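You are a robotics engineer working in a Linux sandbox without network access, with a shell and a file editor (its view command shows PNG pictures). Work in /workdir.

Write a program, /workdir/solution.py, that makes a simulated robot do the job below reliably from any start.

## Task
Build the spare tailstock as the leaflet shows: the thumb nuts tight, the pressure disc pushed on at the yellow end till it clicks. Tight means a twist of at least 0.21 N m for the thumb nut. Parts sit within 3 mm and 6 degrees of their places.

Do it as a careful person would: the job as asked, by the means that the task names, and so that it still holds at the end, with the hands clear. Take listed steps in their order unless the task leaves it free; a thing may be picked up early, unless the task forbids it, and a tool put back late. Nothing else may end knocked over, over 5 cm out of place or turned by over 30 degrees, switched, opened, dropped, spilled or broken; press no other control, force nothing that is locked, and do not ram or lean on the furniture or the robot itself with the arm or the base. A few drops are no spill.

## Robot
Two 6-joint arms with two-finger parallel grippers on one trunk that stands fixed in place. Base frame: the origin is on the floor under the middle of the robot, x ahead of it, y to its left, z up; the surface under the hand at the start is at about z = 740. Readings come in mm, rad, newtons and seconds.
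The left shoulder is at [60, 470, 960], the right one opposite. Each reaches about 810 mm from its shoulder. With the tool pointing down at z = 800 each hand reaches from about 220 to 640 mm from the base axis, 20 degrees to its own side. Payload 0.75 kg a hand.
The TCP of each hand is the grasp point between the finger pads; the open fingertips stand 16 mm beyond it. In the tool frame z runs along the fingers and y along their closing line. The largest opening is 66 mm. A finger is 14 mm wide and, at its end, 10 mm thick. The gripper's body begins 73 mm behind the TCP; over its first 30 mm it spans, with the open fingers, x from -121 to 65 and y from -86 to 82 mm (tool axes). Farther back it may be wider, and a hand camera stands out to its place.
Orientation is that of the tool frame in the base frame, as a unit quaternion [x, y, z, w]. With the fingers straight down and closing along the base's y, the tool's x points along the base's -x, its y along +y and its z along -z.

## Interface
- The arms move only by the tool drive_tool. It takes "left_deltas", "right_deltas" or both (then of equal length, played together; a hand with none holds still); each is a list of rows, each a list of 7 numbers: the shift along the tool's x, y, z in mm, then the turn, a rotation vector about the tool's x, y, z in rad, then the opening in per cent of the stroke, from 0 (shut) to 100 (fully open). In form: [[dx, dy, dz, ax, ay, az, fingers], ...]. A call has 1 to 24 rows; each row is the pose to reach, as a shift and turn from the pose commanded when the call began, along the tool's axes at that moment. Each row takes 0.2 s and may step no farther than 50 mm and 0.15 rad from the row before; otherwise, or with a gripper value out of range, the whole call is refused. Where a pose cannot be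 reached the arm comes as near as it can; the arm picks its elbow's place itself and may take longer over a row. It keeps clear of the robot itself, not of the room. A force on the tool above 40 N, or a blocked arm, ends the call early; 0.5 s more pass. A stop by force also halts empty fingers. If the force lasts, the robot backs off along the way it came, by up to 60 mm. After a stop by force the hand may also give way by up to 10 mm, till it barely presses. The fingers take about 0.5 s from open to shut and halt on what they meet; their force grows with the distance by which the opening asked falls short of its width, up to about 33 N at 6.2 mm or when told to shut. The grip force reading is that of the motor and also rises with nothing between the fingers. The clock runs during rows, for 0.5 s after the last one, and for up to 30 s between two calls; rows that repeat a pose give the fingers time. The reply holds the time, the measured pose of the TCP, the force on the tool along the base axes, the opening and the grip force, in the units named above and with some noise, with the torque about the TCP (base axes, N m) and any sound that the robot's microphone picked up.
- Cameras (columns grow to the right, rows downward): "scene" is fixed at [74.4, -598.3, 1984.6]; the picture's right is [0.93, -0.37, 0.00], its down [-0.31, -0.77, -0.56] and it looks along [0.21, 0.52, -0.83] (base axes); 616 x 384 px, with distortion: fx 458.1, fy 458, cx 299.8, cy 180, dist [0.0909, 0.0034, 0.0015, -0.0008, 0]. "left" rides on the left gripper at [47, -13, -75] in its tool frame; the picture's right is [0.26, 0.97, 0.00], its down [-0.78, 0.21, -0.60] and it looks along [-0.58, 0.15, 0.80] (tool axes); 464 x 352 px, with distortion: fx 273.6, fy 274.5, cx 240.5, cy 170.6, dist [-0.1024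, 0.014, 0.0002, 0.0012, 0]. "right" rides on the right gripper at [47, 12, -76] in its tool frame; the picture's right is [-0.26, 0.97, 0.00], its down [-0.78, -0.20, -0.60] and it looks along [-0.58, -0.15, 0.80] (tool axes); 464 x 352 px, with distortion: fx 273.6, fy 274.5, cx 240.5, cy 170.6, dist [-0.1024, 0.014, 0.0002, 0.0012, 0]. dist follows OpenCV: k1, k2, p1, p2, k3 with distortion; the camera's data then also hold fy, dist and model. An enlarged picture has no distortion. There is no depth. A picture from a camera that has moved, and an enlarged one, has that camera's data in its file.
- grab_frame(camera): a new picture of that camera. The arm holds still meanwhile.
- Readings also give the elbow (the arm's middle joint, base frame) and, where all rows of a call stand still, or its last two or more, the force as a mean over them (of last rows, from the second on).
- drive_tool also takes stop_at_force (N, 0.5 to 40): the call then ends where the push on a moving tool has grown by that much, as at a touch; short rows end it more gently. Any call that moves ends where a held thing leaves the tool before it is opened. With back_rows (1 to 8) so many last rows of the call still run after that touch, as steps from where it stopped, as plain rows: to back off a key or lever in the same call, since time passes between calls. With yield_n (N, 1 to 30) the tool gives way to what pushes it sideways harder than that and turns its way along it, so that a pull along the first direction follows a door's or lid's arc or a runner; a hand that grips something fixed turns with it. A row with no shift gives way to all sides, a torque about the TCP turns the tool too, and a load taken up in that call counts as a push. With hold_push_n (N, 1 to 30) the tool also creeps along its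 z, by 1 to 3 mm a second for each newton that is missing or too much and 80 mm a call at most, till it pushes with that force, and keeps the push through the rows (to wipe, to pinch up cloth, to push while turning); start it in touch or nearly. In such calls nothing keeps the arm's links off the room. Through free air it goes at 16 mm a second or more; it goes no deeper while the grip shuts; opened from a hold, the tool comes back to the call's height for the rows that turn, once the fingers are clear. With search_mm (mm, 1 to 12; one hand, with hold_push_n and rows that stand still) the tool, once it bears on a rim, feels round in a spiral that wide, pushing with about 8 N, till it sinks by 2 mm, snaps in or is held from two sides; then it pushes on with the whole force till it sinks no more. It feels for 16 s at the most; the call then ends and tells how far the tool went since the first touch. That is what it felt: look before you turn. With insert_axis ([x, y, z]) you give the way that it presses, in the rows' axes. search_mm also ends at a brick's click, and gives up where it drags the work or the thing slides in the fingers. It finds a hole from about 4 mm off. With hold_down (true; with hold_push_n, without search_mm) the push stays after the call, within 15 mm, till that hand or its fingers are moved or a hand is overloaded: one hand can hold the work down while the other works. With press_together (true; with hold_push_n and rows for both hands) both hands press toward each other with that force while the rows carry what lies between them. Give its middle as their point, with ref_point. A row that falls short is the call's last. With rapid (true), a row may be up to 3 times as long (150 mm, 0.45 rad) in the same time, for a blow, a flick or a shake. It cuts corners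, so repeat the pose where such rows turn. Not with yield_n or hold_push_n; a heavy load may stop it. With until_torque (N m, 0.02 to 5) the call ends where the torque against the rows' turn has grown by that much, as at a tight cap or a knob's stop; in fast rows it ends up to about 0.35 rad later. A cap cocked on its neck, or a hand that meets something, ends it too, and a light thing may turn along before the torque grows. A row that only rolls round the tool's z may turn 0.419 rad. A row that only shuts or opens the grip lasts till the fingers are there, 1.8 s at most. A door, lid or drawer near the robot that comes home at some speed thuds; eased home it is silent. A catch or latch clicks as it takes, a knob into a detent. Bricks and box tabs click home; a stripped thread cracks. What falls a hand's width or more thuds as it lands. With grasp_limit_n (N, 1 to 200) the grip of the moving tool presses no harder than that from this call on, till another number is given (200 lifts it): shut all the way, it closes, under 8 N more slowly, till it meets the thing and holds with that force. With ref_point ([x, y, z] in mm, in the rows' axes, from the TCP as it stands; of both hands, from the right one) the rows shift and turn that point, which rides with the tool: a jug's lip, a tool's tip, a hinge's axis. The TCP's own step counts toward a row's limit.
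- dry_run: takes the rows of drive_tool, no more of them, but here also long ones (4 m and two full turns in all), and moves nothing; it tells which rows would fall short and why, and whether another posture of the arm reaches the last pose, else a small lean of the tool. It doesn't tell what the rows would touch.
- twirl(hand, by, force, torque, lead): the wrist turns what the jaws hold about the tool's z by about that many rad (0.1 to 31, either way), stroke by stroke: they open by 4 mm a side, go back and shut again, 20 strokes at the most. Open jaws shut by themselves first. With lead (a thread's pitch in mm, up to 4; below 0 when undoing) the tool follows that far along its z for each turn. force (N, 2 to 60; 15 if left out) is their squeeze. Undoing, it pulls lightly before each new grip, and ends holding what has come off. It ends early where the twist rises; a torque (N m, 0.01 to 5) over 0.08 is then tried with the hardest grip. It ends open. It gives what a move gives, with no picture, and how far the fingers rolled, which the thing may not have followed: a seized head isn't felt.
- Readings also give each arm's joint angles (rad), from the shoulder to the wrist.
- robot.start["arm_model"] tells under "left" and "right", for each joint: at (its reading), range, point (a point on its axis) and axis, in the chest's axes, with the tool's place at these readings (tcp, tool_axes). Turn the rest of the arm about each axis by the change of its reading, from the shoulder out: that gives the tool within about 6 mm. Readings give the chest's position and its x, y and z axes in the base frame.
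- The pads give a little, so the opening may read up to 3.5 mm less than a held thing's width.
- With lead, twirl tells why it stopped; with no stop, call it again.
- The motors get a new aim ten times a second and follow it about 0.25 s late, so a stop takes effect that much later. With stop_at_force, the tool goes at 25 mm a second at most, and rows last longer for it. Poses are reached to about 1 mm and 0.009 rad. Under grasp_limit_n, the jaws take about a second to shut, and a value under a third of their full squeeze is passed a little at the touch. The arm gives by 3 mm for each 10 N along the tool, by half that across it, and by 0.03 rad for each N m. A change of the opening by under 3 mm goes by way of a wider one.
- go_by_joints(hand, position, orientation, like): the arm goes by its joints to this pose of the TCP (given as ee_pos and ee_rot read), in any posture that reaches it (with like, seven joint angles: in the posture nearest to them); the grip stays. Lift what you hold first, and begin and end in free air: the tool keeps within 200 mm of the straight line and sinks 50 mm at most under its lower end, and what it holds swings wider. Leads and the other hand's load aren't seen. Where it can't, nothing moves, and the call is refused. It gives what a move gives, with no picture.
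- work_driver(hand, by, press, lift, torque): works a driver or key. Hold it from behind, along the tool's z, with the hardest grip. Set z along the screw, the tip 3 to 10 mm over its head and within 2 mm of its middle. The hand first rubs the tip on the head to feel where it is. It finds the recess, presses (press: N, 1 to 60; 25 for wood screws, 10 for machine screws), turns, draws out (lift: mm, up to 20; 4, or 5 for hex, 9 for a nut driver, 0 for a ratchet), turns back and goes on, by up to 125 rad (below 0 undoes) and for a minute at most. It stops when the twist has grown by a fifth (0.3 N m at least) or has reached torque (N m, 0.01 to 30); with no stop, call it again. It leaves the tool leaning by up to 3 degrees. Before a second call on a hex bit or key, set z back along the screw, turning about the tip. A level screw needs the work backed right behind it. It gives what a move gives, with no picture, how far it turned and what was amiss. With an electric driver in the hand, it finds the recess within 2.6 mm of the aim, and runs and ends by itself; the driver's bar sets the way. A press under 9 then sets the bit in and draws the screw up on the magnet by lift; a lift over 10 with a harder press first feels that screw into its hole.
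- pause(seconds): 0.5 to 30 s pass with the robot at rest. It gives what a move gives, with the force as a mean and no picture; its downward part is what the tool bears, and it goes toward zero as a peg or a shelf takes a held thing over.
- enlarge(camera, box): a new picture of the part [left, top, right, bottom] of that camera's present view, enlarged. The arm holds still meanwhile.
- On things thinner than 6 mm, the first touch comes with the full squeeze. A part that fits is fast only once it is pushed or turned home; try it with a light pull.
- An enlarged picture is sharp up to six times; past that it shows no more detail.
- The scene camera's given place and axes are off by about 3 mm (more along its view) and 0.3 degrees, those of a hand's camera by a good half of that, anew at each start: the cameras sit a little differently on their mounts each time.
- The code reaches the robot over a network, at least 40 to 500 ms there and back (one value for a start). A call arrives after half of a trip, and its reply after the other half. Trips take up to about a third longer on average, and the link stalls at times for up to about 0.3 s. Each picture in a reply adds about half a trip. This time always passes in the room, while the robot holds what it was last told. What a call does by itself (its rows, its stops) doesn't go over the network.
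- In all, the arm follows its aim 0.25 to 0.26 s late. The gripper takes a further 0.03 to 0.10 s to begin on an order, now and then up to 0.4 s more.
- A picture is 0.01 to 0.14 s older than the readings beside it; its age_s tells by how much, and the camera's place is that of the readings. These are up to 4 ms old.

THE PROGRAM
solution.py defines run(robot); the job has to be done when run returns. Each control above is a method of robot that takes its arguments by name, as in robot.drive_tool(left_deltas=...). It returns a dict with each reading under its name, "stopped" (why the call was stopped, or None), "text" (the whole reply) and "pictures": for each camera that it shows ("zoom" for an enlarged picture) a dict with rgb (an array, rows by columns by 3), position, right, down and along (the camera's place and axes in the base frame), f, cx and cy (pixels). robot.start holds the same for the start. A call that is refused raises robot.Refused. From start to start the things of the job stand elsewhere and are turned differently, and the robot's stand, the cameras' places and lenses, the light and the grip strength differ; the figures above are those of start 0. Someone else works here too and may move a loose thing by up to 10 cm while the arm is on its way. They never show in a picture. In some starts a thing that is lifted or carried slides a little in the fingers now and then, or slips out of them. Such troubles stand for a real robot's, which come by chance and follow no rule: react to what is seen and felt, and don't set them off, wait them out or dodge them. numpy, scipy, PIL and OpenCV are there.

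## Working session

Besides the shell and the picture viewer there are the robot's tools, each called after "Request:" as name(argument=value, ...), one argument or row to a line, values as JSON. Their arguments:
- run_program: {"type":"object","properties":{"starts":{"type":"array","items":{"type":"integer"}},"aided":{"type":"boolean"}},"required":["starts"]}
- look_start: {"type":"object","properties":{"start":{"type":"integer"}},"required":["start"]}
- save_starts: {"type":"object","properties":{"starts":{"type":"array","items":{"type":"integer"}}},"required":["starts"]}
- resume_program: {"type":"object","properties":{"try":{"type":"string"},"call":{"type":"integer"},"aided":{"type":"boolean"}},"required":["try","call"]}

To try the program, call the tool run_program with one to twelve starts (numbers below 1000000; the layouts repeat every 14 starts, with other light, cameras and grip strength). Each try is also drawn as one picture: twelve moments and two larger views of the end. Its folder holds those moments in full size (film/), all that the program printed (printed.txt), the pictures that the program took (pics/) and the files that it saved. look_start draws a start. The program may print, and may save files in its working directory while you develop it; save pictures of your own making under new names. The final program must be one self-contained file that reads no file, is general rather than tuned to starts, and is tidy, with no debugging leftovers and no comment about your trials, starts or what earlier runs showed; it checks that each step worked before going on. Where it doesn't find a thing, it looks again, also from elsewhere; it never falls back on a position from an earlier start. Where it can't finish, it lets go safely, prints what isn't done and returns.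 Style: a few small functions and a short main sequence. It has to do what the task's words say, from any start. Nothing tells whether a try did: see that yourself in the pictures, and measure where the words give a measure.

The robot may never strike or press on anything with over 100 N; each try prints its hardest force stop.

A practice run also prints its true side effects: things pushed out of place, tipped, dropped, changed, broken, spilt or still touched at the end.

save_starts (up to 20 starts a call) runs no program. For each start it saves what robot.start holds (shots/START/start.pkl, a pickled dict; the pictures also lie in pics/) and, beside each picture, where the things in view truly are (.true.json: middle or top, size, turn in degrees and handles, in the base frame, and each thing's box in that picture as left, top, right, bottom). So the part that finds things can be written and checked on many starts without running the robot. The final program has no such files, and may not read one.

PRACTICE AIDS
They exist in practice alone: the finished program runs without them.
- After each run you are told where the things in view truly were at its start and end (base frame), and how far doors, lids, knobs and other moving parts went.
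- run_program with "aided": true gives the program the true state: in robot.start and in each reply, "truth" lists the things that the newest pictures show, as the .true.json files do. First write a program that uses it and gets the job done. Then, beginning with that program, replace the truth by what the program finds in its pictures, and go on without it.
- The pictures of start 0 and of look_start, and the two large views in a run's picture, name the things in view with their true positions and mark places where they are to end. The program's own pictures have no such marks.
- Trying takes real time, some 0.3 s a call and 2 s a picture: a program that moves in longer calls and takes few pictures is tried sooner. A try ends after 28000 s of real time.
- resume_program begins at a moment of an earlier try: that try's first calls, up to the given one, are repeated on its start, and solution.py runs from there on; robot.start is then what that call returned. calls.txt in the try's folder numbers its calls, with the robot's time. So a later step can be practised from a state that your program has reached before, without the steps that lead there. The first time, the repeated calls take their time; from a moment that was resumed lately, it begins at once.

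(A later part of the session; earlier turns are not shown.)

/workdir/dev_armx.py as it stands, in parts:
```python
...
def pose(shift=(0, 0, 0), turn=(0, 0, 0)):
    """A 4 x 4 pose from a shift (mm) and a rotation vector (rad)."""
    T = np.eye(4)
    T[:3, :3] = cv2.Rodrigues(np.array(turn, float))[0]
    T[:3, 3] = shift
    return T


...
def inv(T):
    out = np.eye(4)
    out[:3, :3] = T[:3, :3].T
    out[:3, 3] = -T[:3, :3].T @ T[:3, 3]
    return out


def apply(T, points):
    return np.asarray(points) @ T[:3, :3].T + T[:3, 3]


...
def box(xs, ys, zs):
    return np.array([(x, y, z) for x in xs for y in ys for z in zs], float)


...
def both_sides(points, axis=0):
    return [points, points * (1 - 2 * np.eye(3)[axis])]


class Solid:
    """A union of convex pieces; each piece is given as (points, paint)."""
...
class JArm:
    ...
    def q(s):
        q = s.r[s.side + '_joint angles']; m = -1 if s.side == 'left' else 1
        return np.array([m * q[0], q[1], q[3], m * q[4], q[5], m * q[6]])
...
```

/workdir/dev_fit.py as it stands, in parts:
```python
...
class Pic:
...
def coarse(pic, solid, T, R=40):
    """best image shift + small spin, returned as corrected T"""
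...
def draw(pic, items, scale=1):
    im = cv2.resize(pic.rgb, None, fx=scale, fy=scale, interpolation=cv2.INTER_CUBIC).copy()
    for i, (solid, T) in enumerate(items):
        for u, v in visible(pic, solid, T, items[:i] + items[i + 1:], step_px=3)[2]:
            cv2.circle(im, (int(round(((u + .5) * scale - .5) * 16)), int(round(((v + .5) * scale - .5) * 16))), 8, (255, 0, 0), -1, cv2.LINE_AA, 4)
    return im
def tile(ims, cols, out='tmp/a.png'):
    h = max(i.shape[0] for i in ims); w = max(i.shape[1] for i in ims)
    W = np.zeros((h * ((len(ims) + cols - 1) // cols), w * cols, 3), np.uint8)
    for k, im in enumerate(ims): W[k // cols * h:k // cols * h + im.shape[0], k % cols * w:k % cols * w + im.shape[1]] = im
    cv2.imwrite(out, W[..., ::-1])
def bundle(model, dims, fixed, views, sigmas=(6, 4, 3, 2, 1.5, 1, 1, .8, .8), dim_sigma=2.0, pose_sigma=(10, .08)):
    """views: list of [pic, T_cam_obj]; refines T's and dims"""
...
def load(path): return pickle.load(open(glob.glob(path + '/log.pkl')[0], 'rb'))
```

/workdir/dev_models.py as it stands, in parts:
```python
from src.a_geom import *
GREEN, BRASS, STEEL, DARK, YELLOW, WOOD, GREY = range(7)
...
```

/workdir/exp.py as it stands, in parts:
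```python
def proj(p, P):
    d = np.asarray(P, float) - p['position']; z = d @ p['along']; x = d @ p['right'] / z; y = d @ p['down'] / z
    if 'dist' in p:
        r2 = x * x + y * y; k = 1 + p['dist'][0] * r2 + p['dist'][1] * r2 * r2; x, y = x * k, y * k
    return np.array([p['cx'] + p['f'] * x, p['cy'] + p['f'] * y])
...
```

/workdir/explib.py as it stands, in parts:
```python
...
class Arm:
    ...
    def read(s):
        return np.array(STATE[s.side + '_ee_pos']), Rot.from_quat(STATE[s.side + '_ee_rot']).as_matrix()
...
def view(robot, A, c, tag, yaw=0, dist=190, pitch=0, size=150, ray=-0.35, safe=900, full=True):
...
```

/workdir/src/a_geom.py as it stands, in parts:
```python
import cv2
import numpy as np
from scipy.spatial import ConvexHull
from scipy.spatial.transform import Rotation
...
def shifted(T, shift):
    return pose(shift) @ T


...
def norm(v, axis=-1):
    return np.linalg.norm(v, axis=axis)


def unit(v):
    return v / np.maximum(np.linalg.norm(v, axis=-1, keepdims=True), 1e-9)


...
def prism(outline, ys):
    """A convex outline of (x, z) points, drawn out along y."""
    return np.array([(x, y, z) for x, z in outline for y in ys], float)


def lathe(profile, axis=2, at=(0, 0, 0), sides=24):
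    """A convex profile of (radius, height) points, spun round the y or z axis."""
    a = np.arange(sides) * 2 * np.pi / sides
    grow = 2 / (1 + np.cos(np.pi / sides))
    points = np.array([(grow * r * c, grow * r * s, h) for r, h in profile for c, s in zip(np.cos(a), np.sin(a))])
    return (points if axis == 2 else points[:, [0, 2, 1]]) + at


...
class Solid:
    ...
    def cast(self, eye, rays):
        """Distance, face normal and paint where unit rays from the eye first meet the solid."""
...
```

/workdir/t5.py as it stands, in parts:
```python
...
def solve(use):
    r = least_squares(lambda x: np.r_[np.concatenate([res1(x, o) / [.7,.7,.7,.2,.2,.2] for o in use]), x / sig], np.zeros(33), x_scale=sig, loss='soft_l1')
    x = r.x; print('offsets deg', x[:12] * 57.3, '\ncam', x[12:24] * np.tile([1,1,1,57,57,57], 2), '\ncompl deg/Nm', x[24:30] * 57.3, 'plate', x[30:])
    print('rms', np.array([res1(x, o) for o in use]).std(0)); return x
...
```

View /workdir/tmp/a.png

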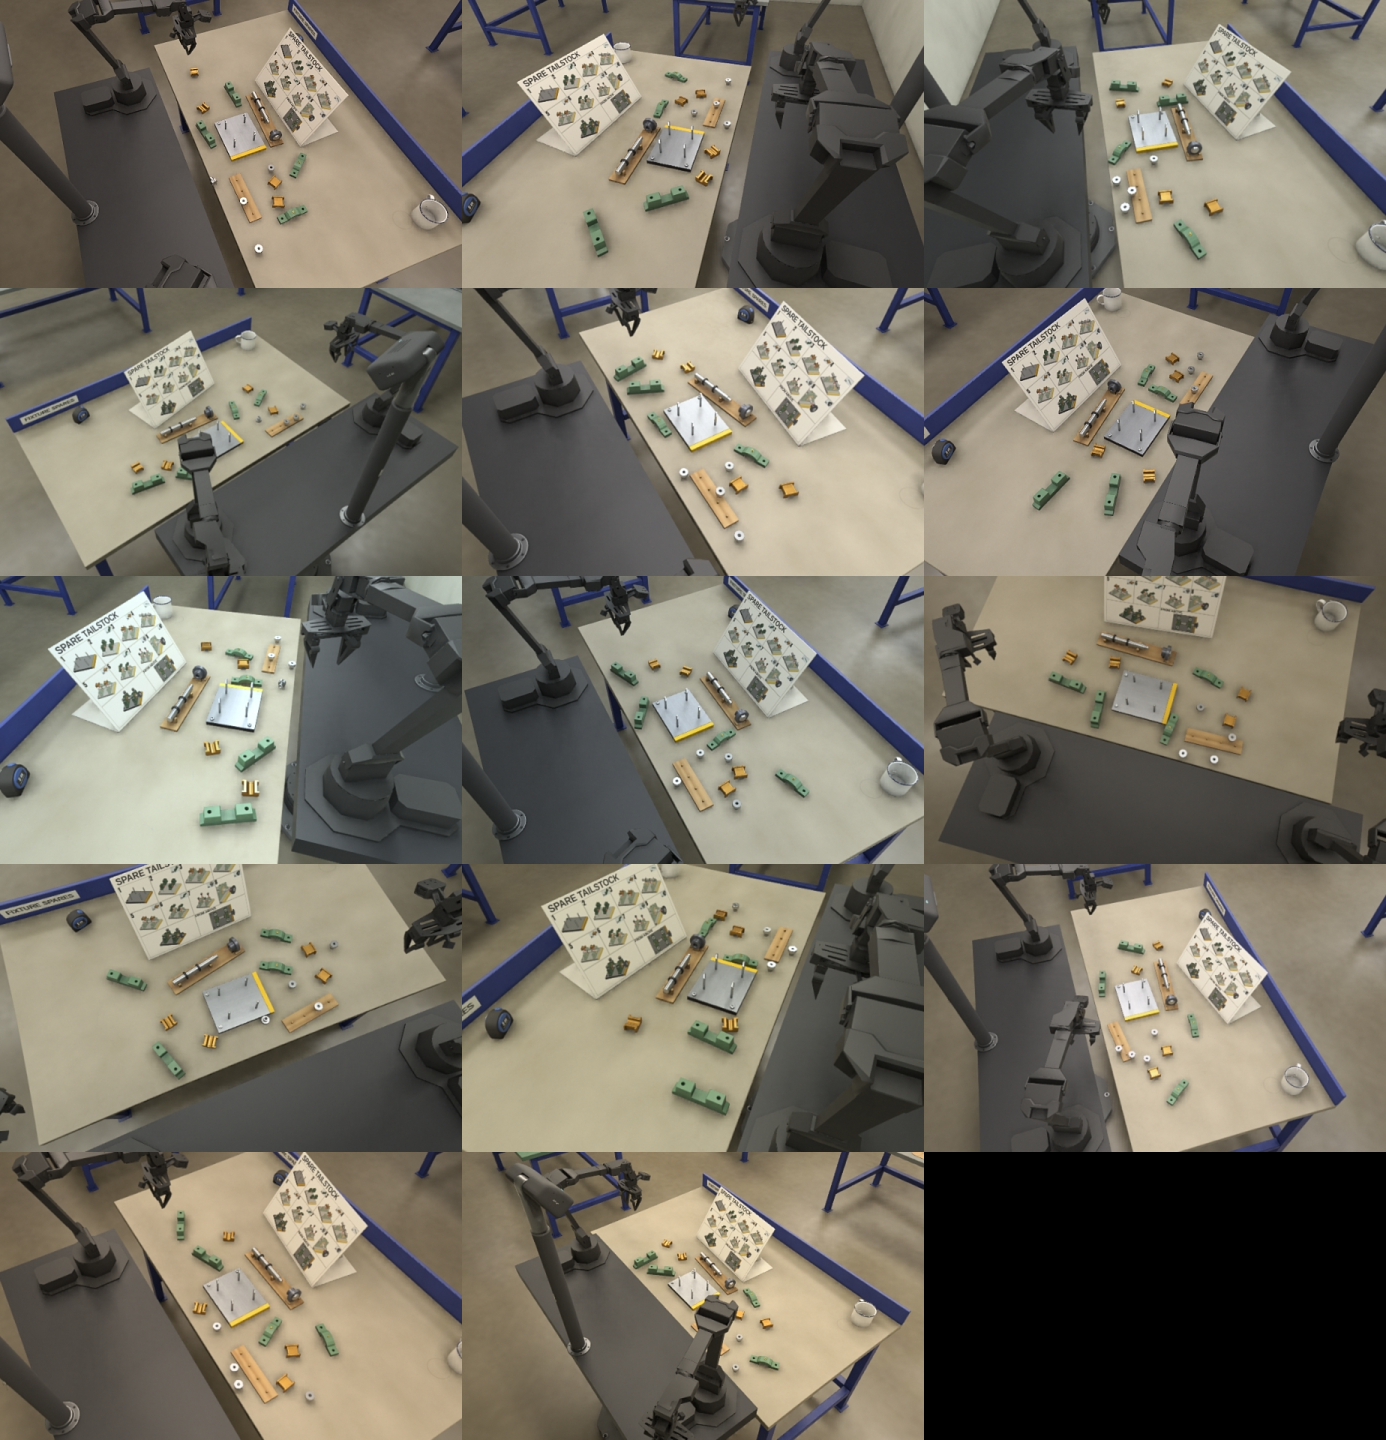

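```bash
cd /workdir && cat > t13.py <<'EOF'
from dev_fit import *
import json
np.set_printoptions(precision=2, suppress=True)
for i in (3,5,7,10):
    T={}
    for t in json.load(open(f'shots/{i}/pics/000_scene.true.json'))['things']: T.setdefault(t['name'],[]).append(t)
    if 'spindle rest' in T:
        r=T['spindle rest'][0]; W=pose(r['centre'][:2]+[740],Z*np.radians(r['yaw']+90))
        print(i,r['size'],[(n,apply(inv(W),t['centre']).round(1),t['yaw']-r['yaw']) for n in('steel spindle','pressure disc') for t in T.get(n,[])])
    if 'nut board' in T:
        r=T['nut board'][0]; W=pose(r['centre'][:2]+[740],Z*np.radians(r['yaw']+90)); print([apply(inv(W),t['centre']).round(1) for t in T['thumb nut']])
M=load('runs/005_start3'); L=load('runs/011_start0')
def m_rest(d):
    P=[box((-d['w'],d['w']),(-d['l'],d['l']),(0,d['h']))]
    for y in (d['p1'],d['p2']):
        P+=[box((-d['po'],d['po']),(y-d['pt'],y+d['pt']),(2,d['ph0']))]+both_sides(box((d['pi'],d['pq']),(y-d['pt'],y+d['pt']),(2,d['ph'])))
    P+=both_sides(box((d['ci'],d['co']),(d['c0'],d['c1']),(2,d['ch'])))
    P+=[box((-d['ho'],d['ho']),(d['h0'],d['h1']),(2,d['hh']))]
    return [(p,WOOD) for p in P]
D=dict(w=30,l=150,h=9,p1=-11,p2=119,po=20,pt=5,ph0=23,pi=11,pq=19,ph=31,ci=20,co=26,c0=-135,c1=-109,ch=17,ho=14,h0=-113,h1=-103,hh=20)
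S=Solid(m_rest(D)); views=[]
for i in (1,3,20):
    p=Pic(L[i]); T=inv(p.T)@pose([580,200,740],Z*np.radians(-2))
    for _ in range(2): T=coarse(p,S,T,R=60 if _==0 else 20)
    views.append([p,T])
for i in (27,29,41):
    p=Pic(M[i]); T=inv(p.T)@pose([597,196,740],Z*np.radians(-4))
    for _ in range(2): T=coarse(p,S,T,R=130 if _==0 else 20)
    views.append([p,T])
d=bundle(m_rest,D,[k for k in D if k!='h'],views,sigmas=(5,3,2,1.5))
S=Solid(m_rest(d)); tile([draw(p,[(S,T)],1.5)[:578,-696:] for p,T in views],2)
EOF
python3 t13.py
```

```text
3 [300.0, 60.0, 31.0] [('steel spindle', array([ 0.9, 44.2, 33. ]), 270.0), ('pressure disc', array([   0.2, -117.3,   37. ]), 272.0)]
[array([93.6, 80.6, 13. ]), array([-9. , -1.2, 22. ]), array([-12. , -59.2,  22. ]), array([  31.6, -146.5,   13. ])]
5 [300.0, 60.0, 31.0] [('steel spindle', array([ 0.6, 44.2, 33. ]), -90.0), ('pressure disc', array([   1.8, -116.8,   37. ]), -87.0)]
[array([ 0., 25., 22.]), array([ 62., -75.,  13.]), array([  66., -172.,   13.])]
7 [300.0, 60.0, 31.0] [('steel spindle', array([ 1.2, 44. , 33. ]), 270.0), ('pressure disc', array([   2.1, -118. ,   37. ]), -87.0)]
[array([76., 84., 13.]), array([-46.,  21.,  13.]), array([155.,  25.,  13.]), array([  86., -138.,   13.])]
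10 [300.0, 60.0, 31.0] [('steel spindle', array([ 1.5, 44. , 33. ]), -90.0), ('pressure disc', array([  -0.1, -117.1,   37. ]), -88.0)]
[array([-10., 144.,  13.]), array([-53.,  36.,  13.]), array([ 57., -37.,  13.]), array([ 216., -145.,   13.])]Traceback (most recent call last):
  File "/workdir/t13.py", line 28, in <module>
    for _ in range(2): T=coarse(p,S,T,R=130 if _==0 else 20)
                         ~~~~~~^^^^^^^^^^^^^^^^^^^^^^^^^^^^^
  File "/workdir/dev_fit.py", line 61, in coarse
    for (u, v), j in zip(q, k): acc += G[j, v - R:v + R + 1, u - R:u + R + 1]
                                ^^^^^^^^^^^^^^^^^^^^^^^^^^^^^^^^^^^^^^^^^^^^^
ValueError: operands could not be broadcast together with shapes (41,41) (0,41) (41,41) 
```

View /workdir/tmp/a.png

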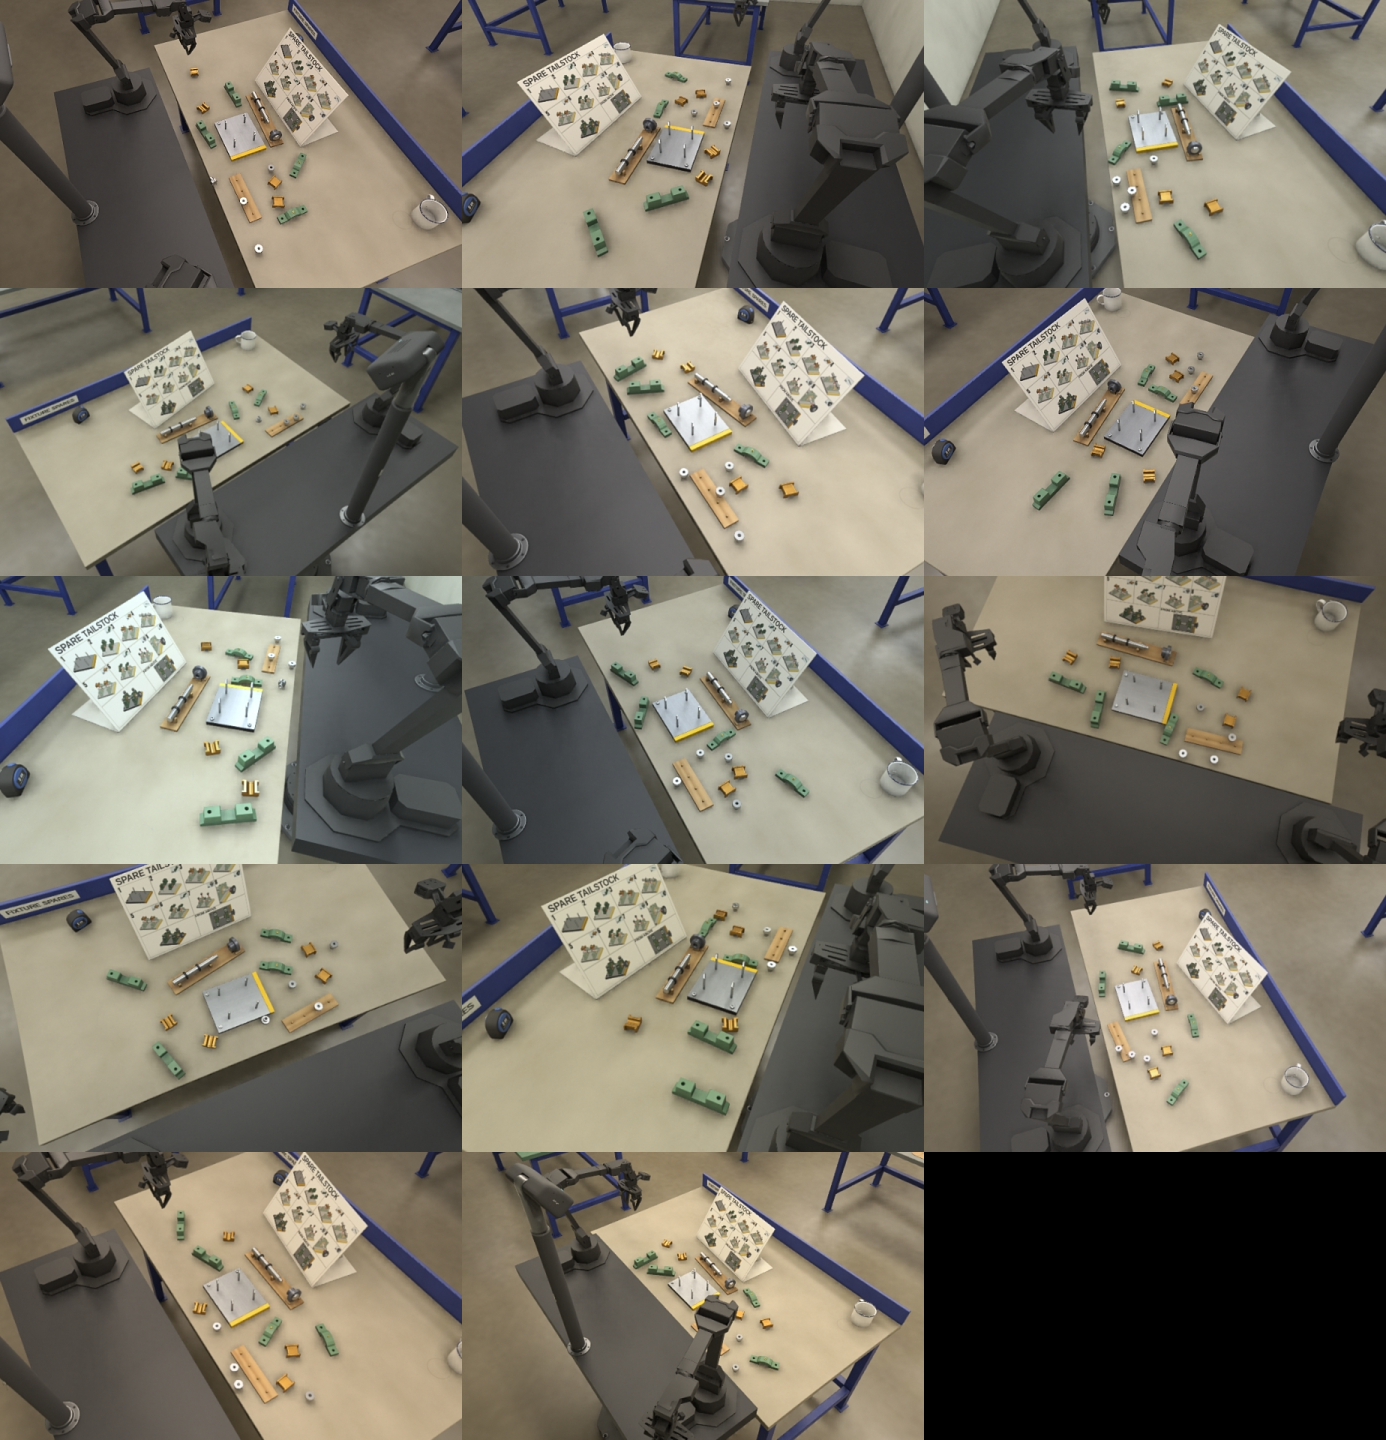

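```bash
cd /workdir && python3 - <<'EOF'
s=open('src/a_geom.py').read()
s=s.replace('''import cv2
import numpy as np
''','''from itertools import product
from types import SimpleNamespace

import cv2
import numpy as np
''')
s=s.replace('''def lathe(profile, axis=2, at=(0, 0, 0), sides=24):
    """A convex profile of (radius, height) points, spun round the y or z axis."""
    a = np.arange(sides) * 2 * np.pi / sides
    grow = 2 / (1 + np.cos(np.pi / sides))
    points = np.array([(grow * r * c, grow * r * s, h) for r, h in profile for c, s in zip(np.cos(a), np.sin(a))])
    return (points if axis == 2 else points[:, [0, 2, 1]]) + at
''','''def lathe(profile, at=(0, 0), sides=24):
    """A convex profile of (radius, height) points, spun round an upright axis."""
    rim = np.exp(2j * np.pi * np.arange(sides) / sides) * 2 / (1 + np.cos(np.pi / sides))
    return np.array([(at[0] + r * p.real, at[1] + r * p.imag, h) for r, h in profile for p in rim])
''')
open('src/a_geom.py','w').write(s)
EOF
sed -i 's/from src.a_geom import \*/from dev_armx import */' dev_models.py
cat > src/b_parts.py <<'EOF'


# ------------------------------------------------------------------ the things on the bench

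TABLE = 740.0
GREEN, GOLD, WOOD, DARK, STEEL, BORE, SHINY, UNSURE, NOTHING = *range(8), -1
STUDS = [(x, y) for y in (50, -50) for x in (45, -45)]
PLATE_TOP, STUD_TOP, AXIS = 15.3, 81.7, 52.3


def painted(paint, *pieces):
    return [(points, paint) for points in pieces]


def plate_pieces():
    studs = [lathe([(3.9, 5), (3.9, STUD_TOP - 0.9), (3, STUD_TOP)], at, 12) for at in STUDS]
    bolts = [lathe([(6.3, 5), (6.3, 21)], (x, 86.7), 12) for x in (-62, 62)]
    return (painted(STEEL, box((-79.8, 79.8), (-87.6, 100), (0, PLATE_TOP))) + painted(SHINY, *studs, *bolts)
            + painted(GOLD, box((-79.8, 79.8), (-103.8, -87.6), (0, PLATE_TOP))))


def stud_holes(top):
    return painted(DARK, *both_sides(lathe([(4.9, top - 2), (4.9, top + 0.02)], (45, 0), 16)))


def block_pieces():
    foot = prism([(-70, 0), (70, 0), (70, 11.2), (60, 15.5), (-60, 15.5), (-70, 11.2)], (-14, 14))
    tower = prism([(18.3, 5), (60, 5), (60, 15.5), (58, 42), (20.1, 42), (18.3, 39.4)], (-14, 14))
    return painted(GREEN, foot, box((-19, 19), (-14, 14), (5, 19.7)), *both_sides(tower)) + stud_holes(42)


def shell_pieces():
    bore = [(10.65 * np.cos(a), 20.8 - 10.65 * np.sin(a)) for a in np.linspace(0, np.pi, 9)]
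    bed = [prism([p, q, (p[0], 3.7), (q[0], 3.7)], (-18.6, 18.6)) for p, q in zip(bore, bore[1:])]
    cheek = prism([(10.65, 0), (19.15, 0), (23, 3.85), (23, 20.8), (10.65, 20.8)], (14.7, 18.6))
    flange = [*both_sides(cheek), box((-11, 11), (14.7, 18.6), (0, 5))]
    wall = box((10.65, 17.15), (-15, 15), (3.7, 20.8))
    return painted(GOLD, *bed, *both_sides(wall), *flange, *[p * [1, -1, 1] for p in flange])


def cap_pieces():
    ear = box((18, 58), (-14, 14), (0, 13.7))
    haunch = prism([(18, 11), (30, 11), (30, 13.7), (22.5, 23.6), (18, 13.6)], (-14, 14))
    arch = [(22.5, 12.6), (22.5, 23.6), (15, 26.7), (7.5, 29), (0, 29.6)]
    crown = prism(arch + [(-x, z) for x, z in arch[:-1]], (-14, 14))
    nipple = [lathe([(r, 25), (r, top)], sides=12) for r, top in ((3.45, 32.3), (2.3, 37.4))]
    return painted(GREEN, *both_sides(ear), *both_sides(haunch), crown) + painted(SHINY, *nipple) + stud_holes(13.7)


def nut_pieces():
    return (painted(STEEL, lathe([(8.4, 0), (8.4, 20)]), lathe([(13.6, 15), (13.6, 27)]))
            + painted(BORE, lathe([(5.1, -0.02), (5.1, 27.02)], sides=16)))


def spindle_pieces():
    collars = [lathe([(14, z - 4), (15, z - 3), (15, z + 3), (14, z + 4)]) for z in (-10.5, 41.5)]
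    shaft = [lathe([(5.5, -92), (7, -90), (7, -70)]), lathe([(10, -76), (10, 92)])]
    return painted(DARK, *collars) + painted(SHINY, *shaft)


def disc_pieces():
    rim = lathe([(27, -11.5), (28, -10.5), (28, -0.5), (27, 0.5)], sides=32)
    return (painted(DARK, rim, lathe([(17, -3), (17, 17.5)], sides=32))
            + painted(STEEL, lathe([(15, -9), (15, -13.5), (11.2, -17.5)]))
            + painted(BORE, lathe([(8.7, 15), (8.7, 17.52)], sides=16)))


def stand_pieces():
    saddles = [box((-20, 20), (y - 5, y + 5), (2, 23)) for y in (-11, 119)]
    posts = [p for y in (-11, 119) for p in both_sides(box((11, 19), (y - 5, y + 5), (2, 31)))]
    chocks = both_sides(box((20, 26), (-135, -109), (2, 17)))
    return painted(WOOD, box((-30, 30), (-150, 150), (0, 9)), *saddles, *posts, *chocks,
                   box((-14, 14), (-113, -103), (2, 20)))


def board_pieces():
    pegs = [lathe([(3, 2), (3, 17)], (0, y), 8) for y in (-75, -25, 25, 75)]
    return painted(WOOD, box((-25, 25), (-100, 100), (0, 9))) + painted(UNSURE, *pegs)


class Kind(Solid):
    """A sort of thing: its shape, and how it may lie, as (tilt, span of distinct headings, height of the support)."""

    def __init__(self, name, pieces, count, lies):
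        super().__init__(pieces)
        self.name, self.count, self.lies = name, count, []
        for tilt, span, support in lies:
            T = pose(turn=tilt) @ pose(-self.centre)
            self.lies.append((shifted(T, Z * (TABLE + support - apply(T, self.vertices)[:, 2].min())), span))


HALF, FULL = np.pi, 2 * np.pi
UPRIGHT, FLIPPED, ON_SIDE, ON_END = 0 * X, HALF * X, -HALF / 2 * X, HALF / 2 * Y
PLATE = Kind('plate', plate_pieces(), 1, [(UPRIGHT, FULL, 0)])
STAND = Kind('spindle rest', stand_pieces(), 1, [(UPRIGHT, FULL, 0)])
BOARD = Kind('nut board', board_pieces(), 1, [(UPRIGHT, HALF, 0)])
BLOCK = Kind('block', block_pieces(), 2, [(UPRIGHT, HALF, 0), (ON_SIDE, FULL, 0), (FLIPPED, HALF, 0)])
CAP = Kind('cap', cap_pieces(), 2, [(UPRIGHT, HALF, 0), (ON_SIDE, FULL, 0)])
SHELL = Kind('shell', shell_pieces(), 4,
             [(UPRIGHT, HALF, 0), (FLIPPED, HALF, 0), (ON_SIDE, FULL, 0), (ON_END, FULL, 0)])
NUT = Kind('nut', nut_pieces(), 4, [(UPRIGHT, 0, 0), (FLIPPED, 0, 0), (ON_SIDE, FULL, 0)])
SPINDLE = Kind('spindle', spindle_pieces(), 1, [(ON_SIDE, FULL, 0)])
DISC = Kind('disc', disc_pieces(), 1, [(ON_SIDE, FULL, 0), (UPRIGHT, 0, 0), (FLIPPED, 0, 0)])

# The hand, in the tool's frame; a finger as it stands when shut.
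TIP = np.array([3.5, 0, 15.6])
FINGER = Solid(painted(DARK, np.vstack([box((-1.3, 8.4), (0, 2.4), [TIP[2]]), box((-15.8, 16.6), (3.9, 20), [-25])])))
KNUCKLE = Solid(painted(UNSURE, np.vstack([box((-16.5, 17.5), (3, 21), [-24]), box((-26, 31), (4, 28), (-43, -57)),
                                           box((-21, 22), (5, 28), [-72])])))
PALM = Solid(painted(UNSURE, box((-22, 22), (-84, 84), (-102, -70)), box((-40, 24), (-25, 25), (-205, -100)),
                     box((20, 66), (-27, 27), (-92, -66)),
                     prism([(-40, -135), (-90, -135), (-127, -110), (-113, -86), (-40, -100)], (-24, 24))))
EOF
cat > src/c_sight.py <<'EOF'


# ------------------------------------------------------------------ what is known, and how well

class Belief:
    """The errors of all joint readings, camera mounts and poses of things, kept by one Kalman filter."""

    def __init__(self, slots=30):
        self.mean, self.cov = np.zeros(6 * slots), np.zeros((6 * slots, 6 * slots))
        self.free = [slice(6 * i, 6 * i + 6) for i in range(slots)]

    def renew(self, slot, spread, keep=0.0):
        """Forget the six errors in this slot, all but the given share."""
        self.mean[slot] *= keep
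        self.cov[slot] *= keep
        self.cov[:, slot] *= keep
        self.cov[slot, slot] += np.diag(np.square(spread)) * (1 - keep ** 2)


def loose(shift, turn):
    return np.repeat([shift, turn], 3)


def flat(shift, turn, height=0.1):
    return np.array([shift, shift, height, 0.001, 0.001, turn])


class Body:
    """A thing or a camera that stands in the room or rides on a parent, at a pose that is not known exactly."""

    def __init__(self, belief, kind=None):
        self.belief, self.kind, self.slot = belief, kind, belief.free.pop()
        self.local = self.parent = None

    def put(self, local, spread, parent=None):
        self.local, self.parent = local, parent
        self.pivot = apply(local, self.kind.centre) if self.kind else local[:3, 3]
        self.belief.renew(self.slot, spread)
        return self

    @property
    def base(self):
        return self.parent.pose if self.parent else np.eye(4)

    @property
    def pose(self):
        error = self.belief.mean[self.slot]
        return self.base @ pose(self.pivot + error[:3], error[3:]) @ shifted(self.local, -self.pivot)

    @property
    def centre(self):
        return apply(self.pose, self.kind.centre)

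    def motion(self, about):
        """How each error of the belief shifts and turns this body at the given point."""
        out = self.parent.motion(about) if self.parent else np.zeros((6, len(self.belief.mean)))
        base = self.base
        axes = base[:3, :3]
        out[:3, self.slot] = np.c_[axes, np.cross(axes.T, about - apply(base, self.pivot)).T]
        out[3:, self.slot] = np.c_[0 * axes, axes]
        return out


# ------------------------------------------------------------------ pictures

TRUST = np.array([1, 1, 0.7, 1, 1, 1, 0.3, 0, 1])
TINTED = np.eye(9, 4)
RANDOM = np.random.default_rng(0)


def frame_of(picture):
    u, _, v = np.linalg.svd(np.c_[picture['right'], picture['down'], picture['along']])
    T = pose(picture['position'])
    T[:3, :3] = u @ v
    return T


def lens_of(picture):
    return np.array([[picture['f'], 0, picture['cx'] - 0.5],
                     [0, picture.get('fy', picture['f']), picture['cy'] - 0.5], [0, 0, 1]])


def project(lens, points):
    pixels = points @ lens.T
    return pixels[..., :2] / np.maximum(pixels[..., 2:], 1e-3)


def on_level(frame, lens, pixels, height):
    """Where the rays of these pixels meet a level plane."""
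    rays = np.c_[pixels, np.ones(len(pixels))] @ (frame[:3, :3] @ np.linalg.inv(lens)).T
    return frame[:3, 3] + rays * (height - frame[2, 3]) / np.minimum(rays[:, 2:], -1e-3)


def bench_colour(picture):
    """The commonest colour where this camera looks at the bench."""
    rgb = cv2.blur(np.float32(picture['rgb']), (5, 5))
    rows, columns = np.nonzero(rgb.mean(2) > 60)
    spots = on_level(frame_of(picture), lens_of(picture), np.c_[columns, rows], TABLE)
    colours = rgb[rows, columns][(abs(spots[:, :2] - [450, 0]) < [200, 600]).all(1)]
    hues = np.log(colours[:, ::2] / colours[:, 1:2] + 1e-3)
    tries = hues[::len(hues) // 60 + 1]
    return np.median(colours[max((norm(hues - hue) < 0.03 for hue in tries), key=np.sum)], 0)


def ramp(values, low, high):
    return np.clip((values - low) / (high - low), 0, 1)


class View:
    """One picture, with what is needed to lay the outlines of solids over it."""

    def __init__(self, picture, camera, bench, aim=np.eye(4)):
        self.camera, self.aim, self.lens = camera, aim, lens_of(picture)
        self.rgb = np.uint8(picture['rgb'])
        if 'dist' in picture:
            self.rgb = cv2.undistort(self.rgb, self.lens, np.array(picture['dist'], float))
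        self.size = np.array(self.rgb.shape[1::-1])
        self.image = cv2.GaussianBlur(np.sqrt(np.float32(self.rgb) / 255), (0, 0), 0.6)
        shade = np.log((255 * self.image ** 2 + 10) / np.float32(bench + 10))
        red, green, blue = cv2.split(shade)
        gold = ramp(green - blue, 0.26, 0.38) * ramp(red - green, 0.02, 0.08)
        self.tints = cv2.merge([ramp(green - red, 0.07, 0.19), gold, ramp(red - green, 0.06, 0.13) * (1 - gold),
                                ramp(green, 0, -1.3)])
        self.grey, self.light, self.fields = ramp(blue - red, 0.08, 0.16) * (1 - self.tints[..., GREEN]), green, []

    @property
    def frame(self):
        return self.camera.pose @ self.aim

    def pixels(self, points):
        return project(self.lens, apply(inv(self.frame), points))

    def field(self, level):
        """Gradients of the tints and the run of all edges, blurred by 2 ** level pixels."""
        if not self.fields:
            across, down = (cv2.Sobel(self.image, -1, *order) / 8 for order in ((1, 0), (0, 1)))
            run = np.dstack([(across ** 2 - down ** 2).sum(2), 2 * (across * down).sum(2)])
            run *= 0.4 / (norm(run)[..., None] + 0.025 ** 2)
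            slopes = [cv2.Sobel(self.tints, -1, *order) / 8 for order in ((1, 0), (0, 1))]
            self.fields = [cv2.GaussianBlur(np.dstack([*slopes, run]), (0, 0), 0.8)]
            self.fields.append(cv2.GaussianBlur(self.fields[0], (0, 0), 1.6) * 2)
        while len(self.fields) <= level:
            self.fields.append(cv2.GaussianBlur(self.fields[-1], (0, 0), 3)[::2, ::2] * 2)
        return self.fields[level], 2 ** max(level - 1, 0)

    def edges(self, solid, placed, others, about, step=4):
        """The visible edges of a placed solid: their pixels, normals, paints and flow under a small motion."""
        frame = self.frame
        T = inv(frame) @ placed
        eye = inv(T)[:3, 3]
        ends, share = solid.outline(eye, step * max(norm(eye - solid.centre), 80) / self.lens[0, 0])
        a, b = apply(T, solid.vertices[ends[:, 0]]), apply(T, solid.vertices[ends[:, 1]])
        points = a + (b - a) * share
        pixel = project(self.lens, points)
        inside = (points[:, 2] > 10) & (pixel > 3).all(1) & (pixel < self.size - 4).all(1)
        points, pixel, side = points[inside], pixel[inside], unit(np.cross(points, b - a)[inside])
        rays = unit(np.vstack([points + 0.08 * side, points - 0.08 * side])) @ frame[:3, :3].T
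        depth, normal, paint = first_hits(frame[:3, 3], rays, [(solid, placed), *others])
        depth, normal, paint = depth.reshape(2, -1) - norm(points), normal.reshape(2, -1, 3), paint.reshape(2, -1)
        differ = (abs(depth[0] - depth[1]) > 2) | (np.sum(normal[0] * normal[1], 1) < 0.88) | (paint[0] != paint[1])
        weight = TRUST[paint].min(0)
        shown = differ & (depth.max(0) > -0.6) & (abs(depth.min(0)) < 4) & (weight > 0)
        points, pixel = points[shown], pixel[shown]
        slope = (self.lens[:2] - pixel[:, :, None] * Z) / points[:, 2, None, None] @ frame[:3, :3].T
        lever = apply(frame, points) - about
        return SimpleNamespace(pixel=pixel, normal=unit(side[shown, :2]), paint=paint.T[shown], weight=weight[shown],
                               flow=np.dstack([slope, np.cross(lever[:, None], slope)]),
                               scale=self.lens[0, 0] / points[:, 2])

    def peaks(self, edges, reach):
        """Along each edge's normal: where the picture has edges, and how well their colours suit."""
        steps = np.arange(-reach - 2, reach + 2.1, 0.5)
        spots = np.float32(edges.pixel[:, None] + steps[:, None] * edges.normal[:, None])
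        along = np.float32(edges.normal[:, None, ::-1] * [1.2, -1.2])
        image = sum(cv2.remap(self.image, spots + k * along, None, cv2.INTER_CUBIC, None, cv2.BORDER_REPLICATE)
                    for k in (-1, 0, 1)) / 3
        slope = norm(image[:, 4:-2] - image[:, 2:-4])
        before, here, after = slope[:, :-2], slope[:, 1:-1], slope[:, 2:]
        peak = (here > before) & (here >= after)
        place = steps[4:-4] + peak * 0.25 * (after - before) / np.maximum(2 * here - after - before, 1e-6)
        tints = cv2.remap(self.tints, spots, None, cv2.INTER_LINEAR, None, cv2.BORDER_REPLICATE)
        ahead, behind = TINTED[edges.paint[:, 0]][:, None], TINTED[edges.paint[:, 1]][:, None]
        change = np.sum((tints[:, 8:] - tints[:, :-8]) * (ahead - behind), 2)
        same = np.sum(np.minimum(tints[:, 8:], tints[:, :-8]) * ahead, 2)
        plain = 1 - np.minimum(tints[:, 8:], tints[:, :-8])[..., :3].max(2)
        suits = np.where((ahead != behind).any(2), ramp(change, 0, 0.3), np.where(ahead.any(2), ramp(same, 0, 0.5), plain))
        return place, peak * suits * here ** 2 / (here ** 2 + 0.03 ** 2)

    def search(self, edges, spread, draws=400):
        """The small motion within this spread that lays the edges best over the picture, and its merit."""
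        some = slice(None, None, len(edges.pixel) // 120 + 1)
        pixel, normal, paint, weight = edges.pixel[some], edges.normal[some], edges.paint[some], edges.weight[some]
        change = TINTED[paint[:, 0]] - TINTED[paint[:, 1]]
        run = np.c_[normal[:, 0] ** 2 - normal[:, 1] ** 2, 2 * normal.prod(1)] * np.where(change.any(1), 0.3, 1)[:, None]
        wish = np.float32(np.c_[change * normal[:, :1], change * normal[:, 1:], run] * (weight / weight.sum())[:, None])
        root = np.linalg.cholesky(spread)
        flow = edges.flow[some].reshape(-1, 6) @ root
        _, sweep, turn = np.linalg.svd(flow / len(pixel) ** 0.5, full_matrices=False)
        root, flow = root @ turn.T, np.float32(flow @ turn.T)
        top = int(np.clip(np.log2(sweep[0] / 3), 0, 3))
        tries = RANDOM.normal(size=(draws, 6)) * 1.2
        for level in (top, *range(top, -1, -1), 0):
            field, shrink = self.field(level)
            spots = np.int32((np.float32(tries) @ flow.T + np.float32(pixel.ravel())) / shrink + 0.5)
            index = spots[:, 1::2].clip(0, len(field) - 1) * field.shape[1] + spots[:, ::2].clip(0, field.shape[1] - 1)
            merit = 2.5 * field.reshape(-1, 10).take(index, 0).reshape(len(tries), -1) @ wish.ravel()
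            order = np.argsort(np.sum(tries ** 2, 1) / 100 - merit)
            best = tries[order[:draws // 16]]
            stir = RANDOM.normal(size=(7 * len(best), 6)) * np.minimum(0.5, 0.6 * 2 ** level / (sweep + 1e-6))
            tries = np.vstack([best, np.repeat(best, 7, 0) + stir])
        return root @ best[0], merit[order[0]]


def first_hits(eye, rays, solids):
    depth, normal, paint = np.full(len(rays), 1e6), np.zeros((len(rays), 3)), np.full(len(rays), NOTHING)
    for solid, T in solids:
        near, facing, colour = solid.cast(apply(inv(T), eye), rays @ T[:3, :3])
        nearer = near < depth
        depth[nearer], normal[nearer], paint[nearer] = near[nearer], facing[nearer] @ T[:3, :3].T, colour[nearer]
    return depth, normal, paint


def nearest_edges(place, strength, shift, blur):
    pull = strength * np.exp(-0.5 * ((place - shift[:, None]) / blur) ** 2)
    total = pull.sum(1)
    return (pull * place).sum(1) / (total + 1e-9), total / (total + 0.15)


def fit(view, body, others, enough=0.45, outline=None):
    """Lay a body over the picture and, if enough of its edges agree, learn from it. Gives the share that agrees."""
    belief = body.belief
    before, about = belief.mean.copy(), body.centre
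    outline = outline or (lambda: view.edges(body.kind, body.pose, others(), about))
    link = body.motion(about) - view.camera.motion(about)
    spread = link @ belief.cov @ link.T + np.diag(loose(0.1, 0.0015) ** 2)
    gain = belief.cov @ link.T
    moved = np.zeros(6)
    for blurs in (None, (2.5, 2, 1.5, 1.2), (1.2, 1, 0.8, 0.8)):
        edges = outline()
        if edges.weight.sum() < 8:
            belief.mean = before
            return None
        if blurs is None:
            if np.einsum('nij,jk,nik', edges.flow, spread, edges.flow) / len(edges.flow) > 2 ** 2:
                moved = view.search(edges, spread, 800)[0]
        else:
            rows = np.einsum('ni,nij->nj', edges.normal, edges.flow)
            peaks, step = view.peaks(edges, int(3 * blurs[0] + 1)), np.zeros(6)
            for blur in blurs:
                shift, agree = nearest_edges(*peaks, rows @ step, blur)
                weight = agree * edges.weight
                weight *= min(0.5, 30 / (weight.sum() + 1e-9)) / (0.4 ** 2 + (0.2 * edges.scale) ** 2)
                told = (rows.T * weight) @ rows
                step = np.linalg.solve(np.eye(6) + spread @ told, spread @ rows.T @ (weight * shift) - moved)
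            moved = moved + step
        belief.mean = before + gain @ np.linalg.solve(spread, moved)
    share = np.average(agree, weights=edges.weight)
    if share >= enough:
        belief.cov -= gain @ told @ np.linalg.solve(np.eye(6) + spread @ told, gain.T)
        belief.cov = (belief.cov + belief.cov.T) / 2
    else:
        belief.mean = before
    return share
EOF
cat > build.sh <<'EOF'
#!/bin/bash
# dev build: library only
cd /workdir; cat src/[a-z]_*.py > lib.py
EOF
chmod +x build.sh; ./build.sh; python3 -c "import lib"
```

```text
(no output)
```

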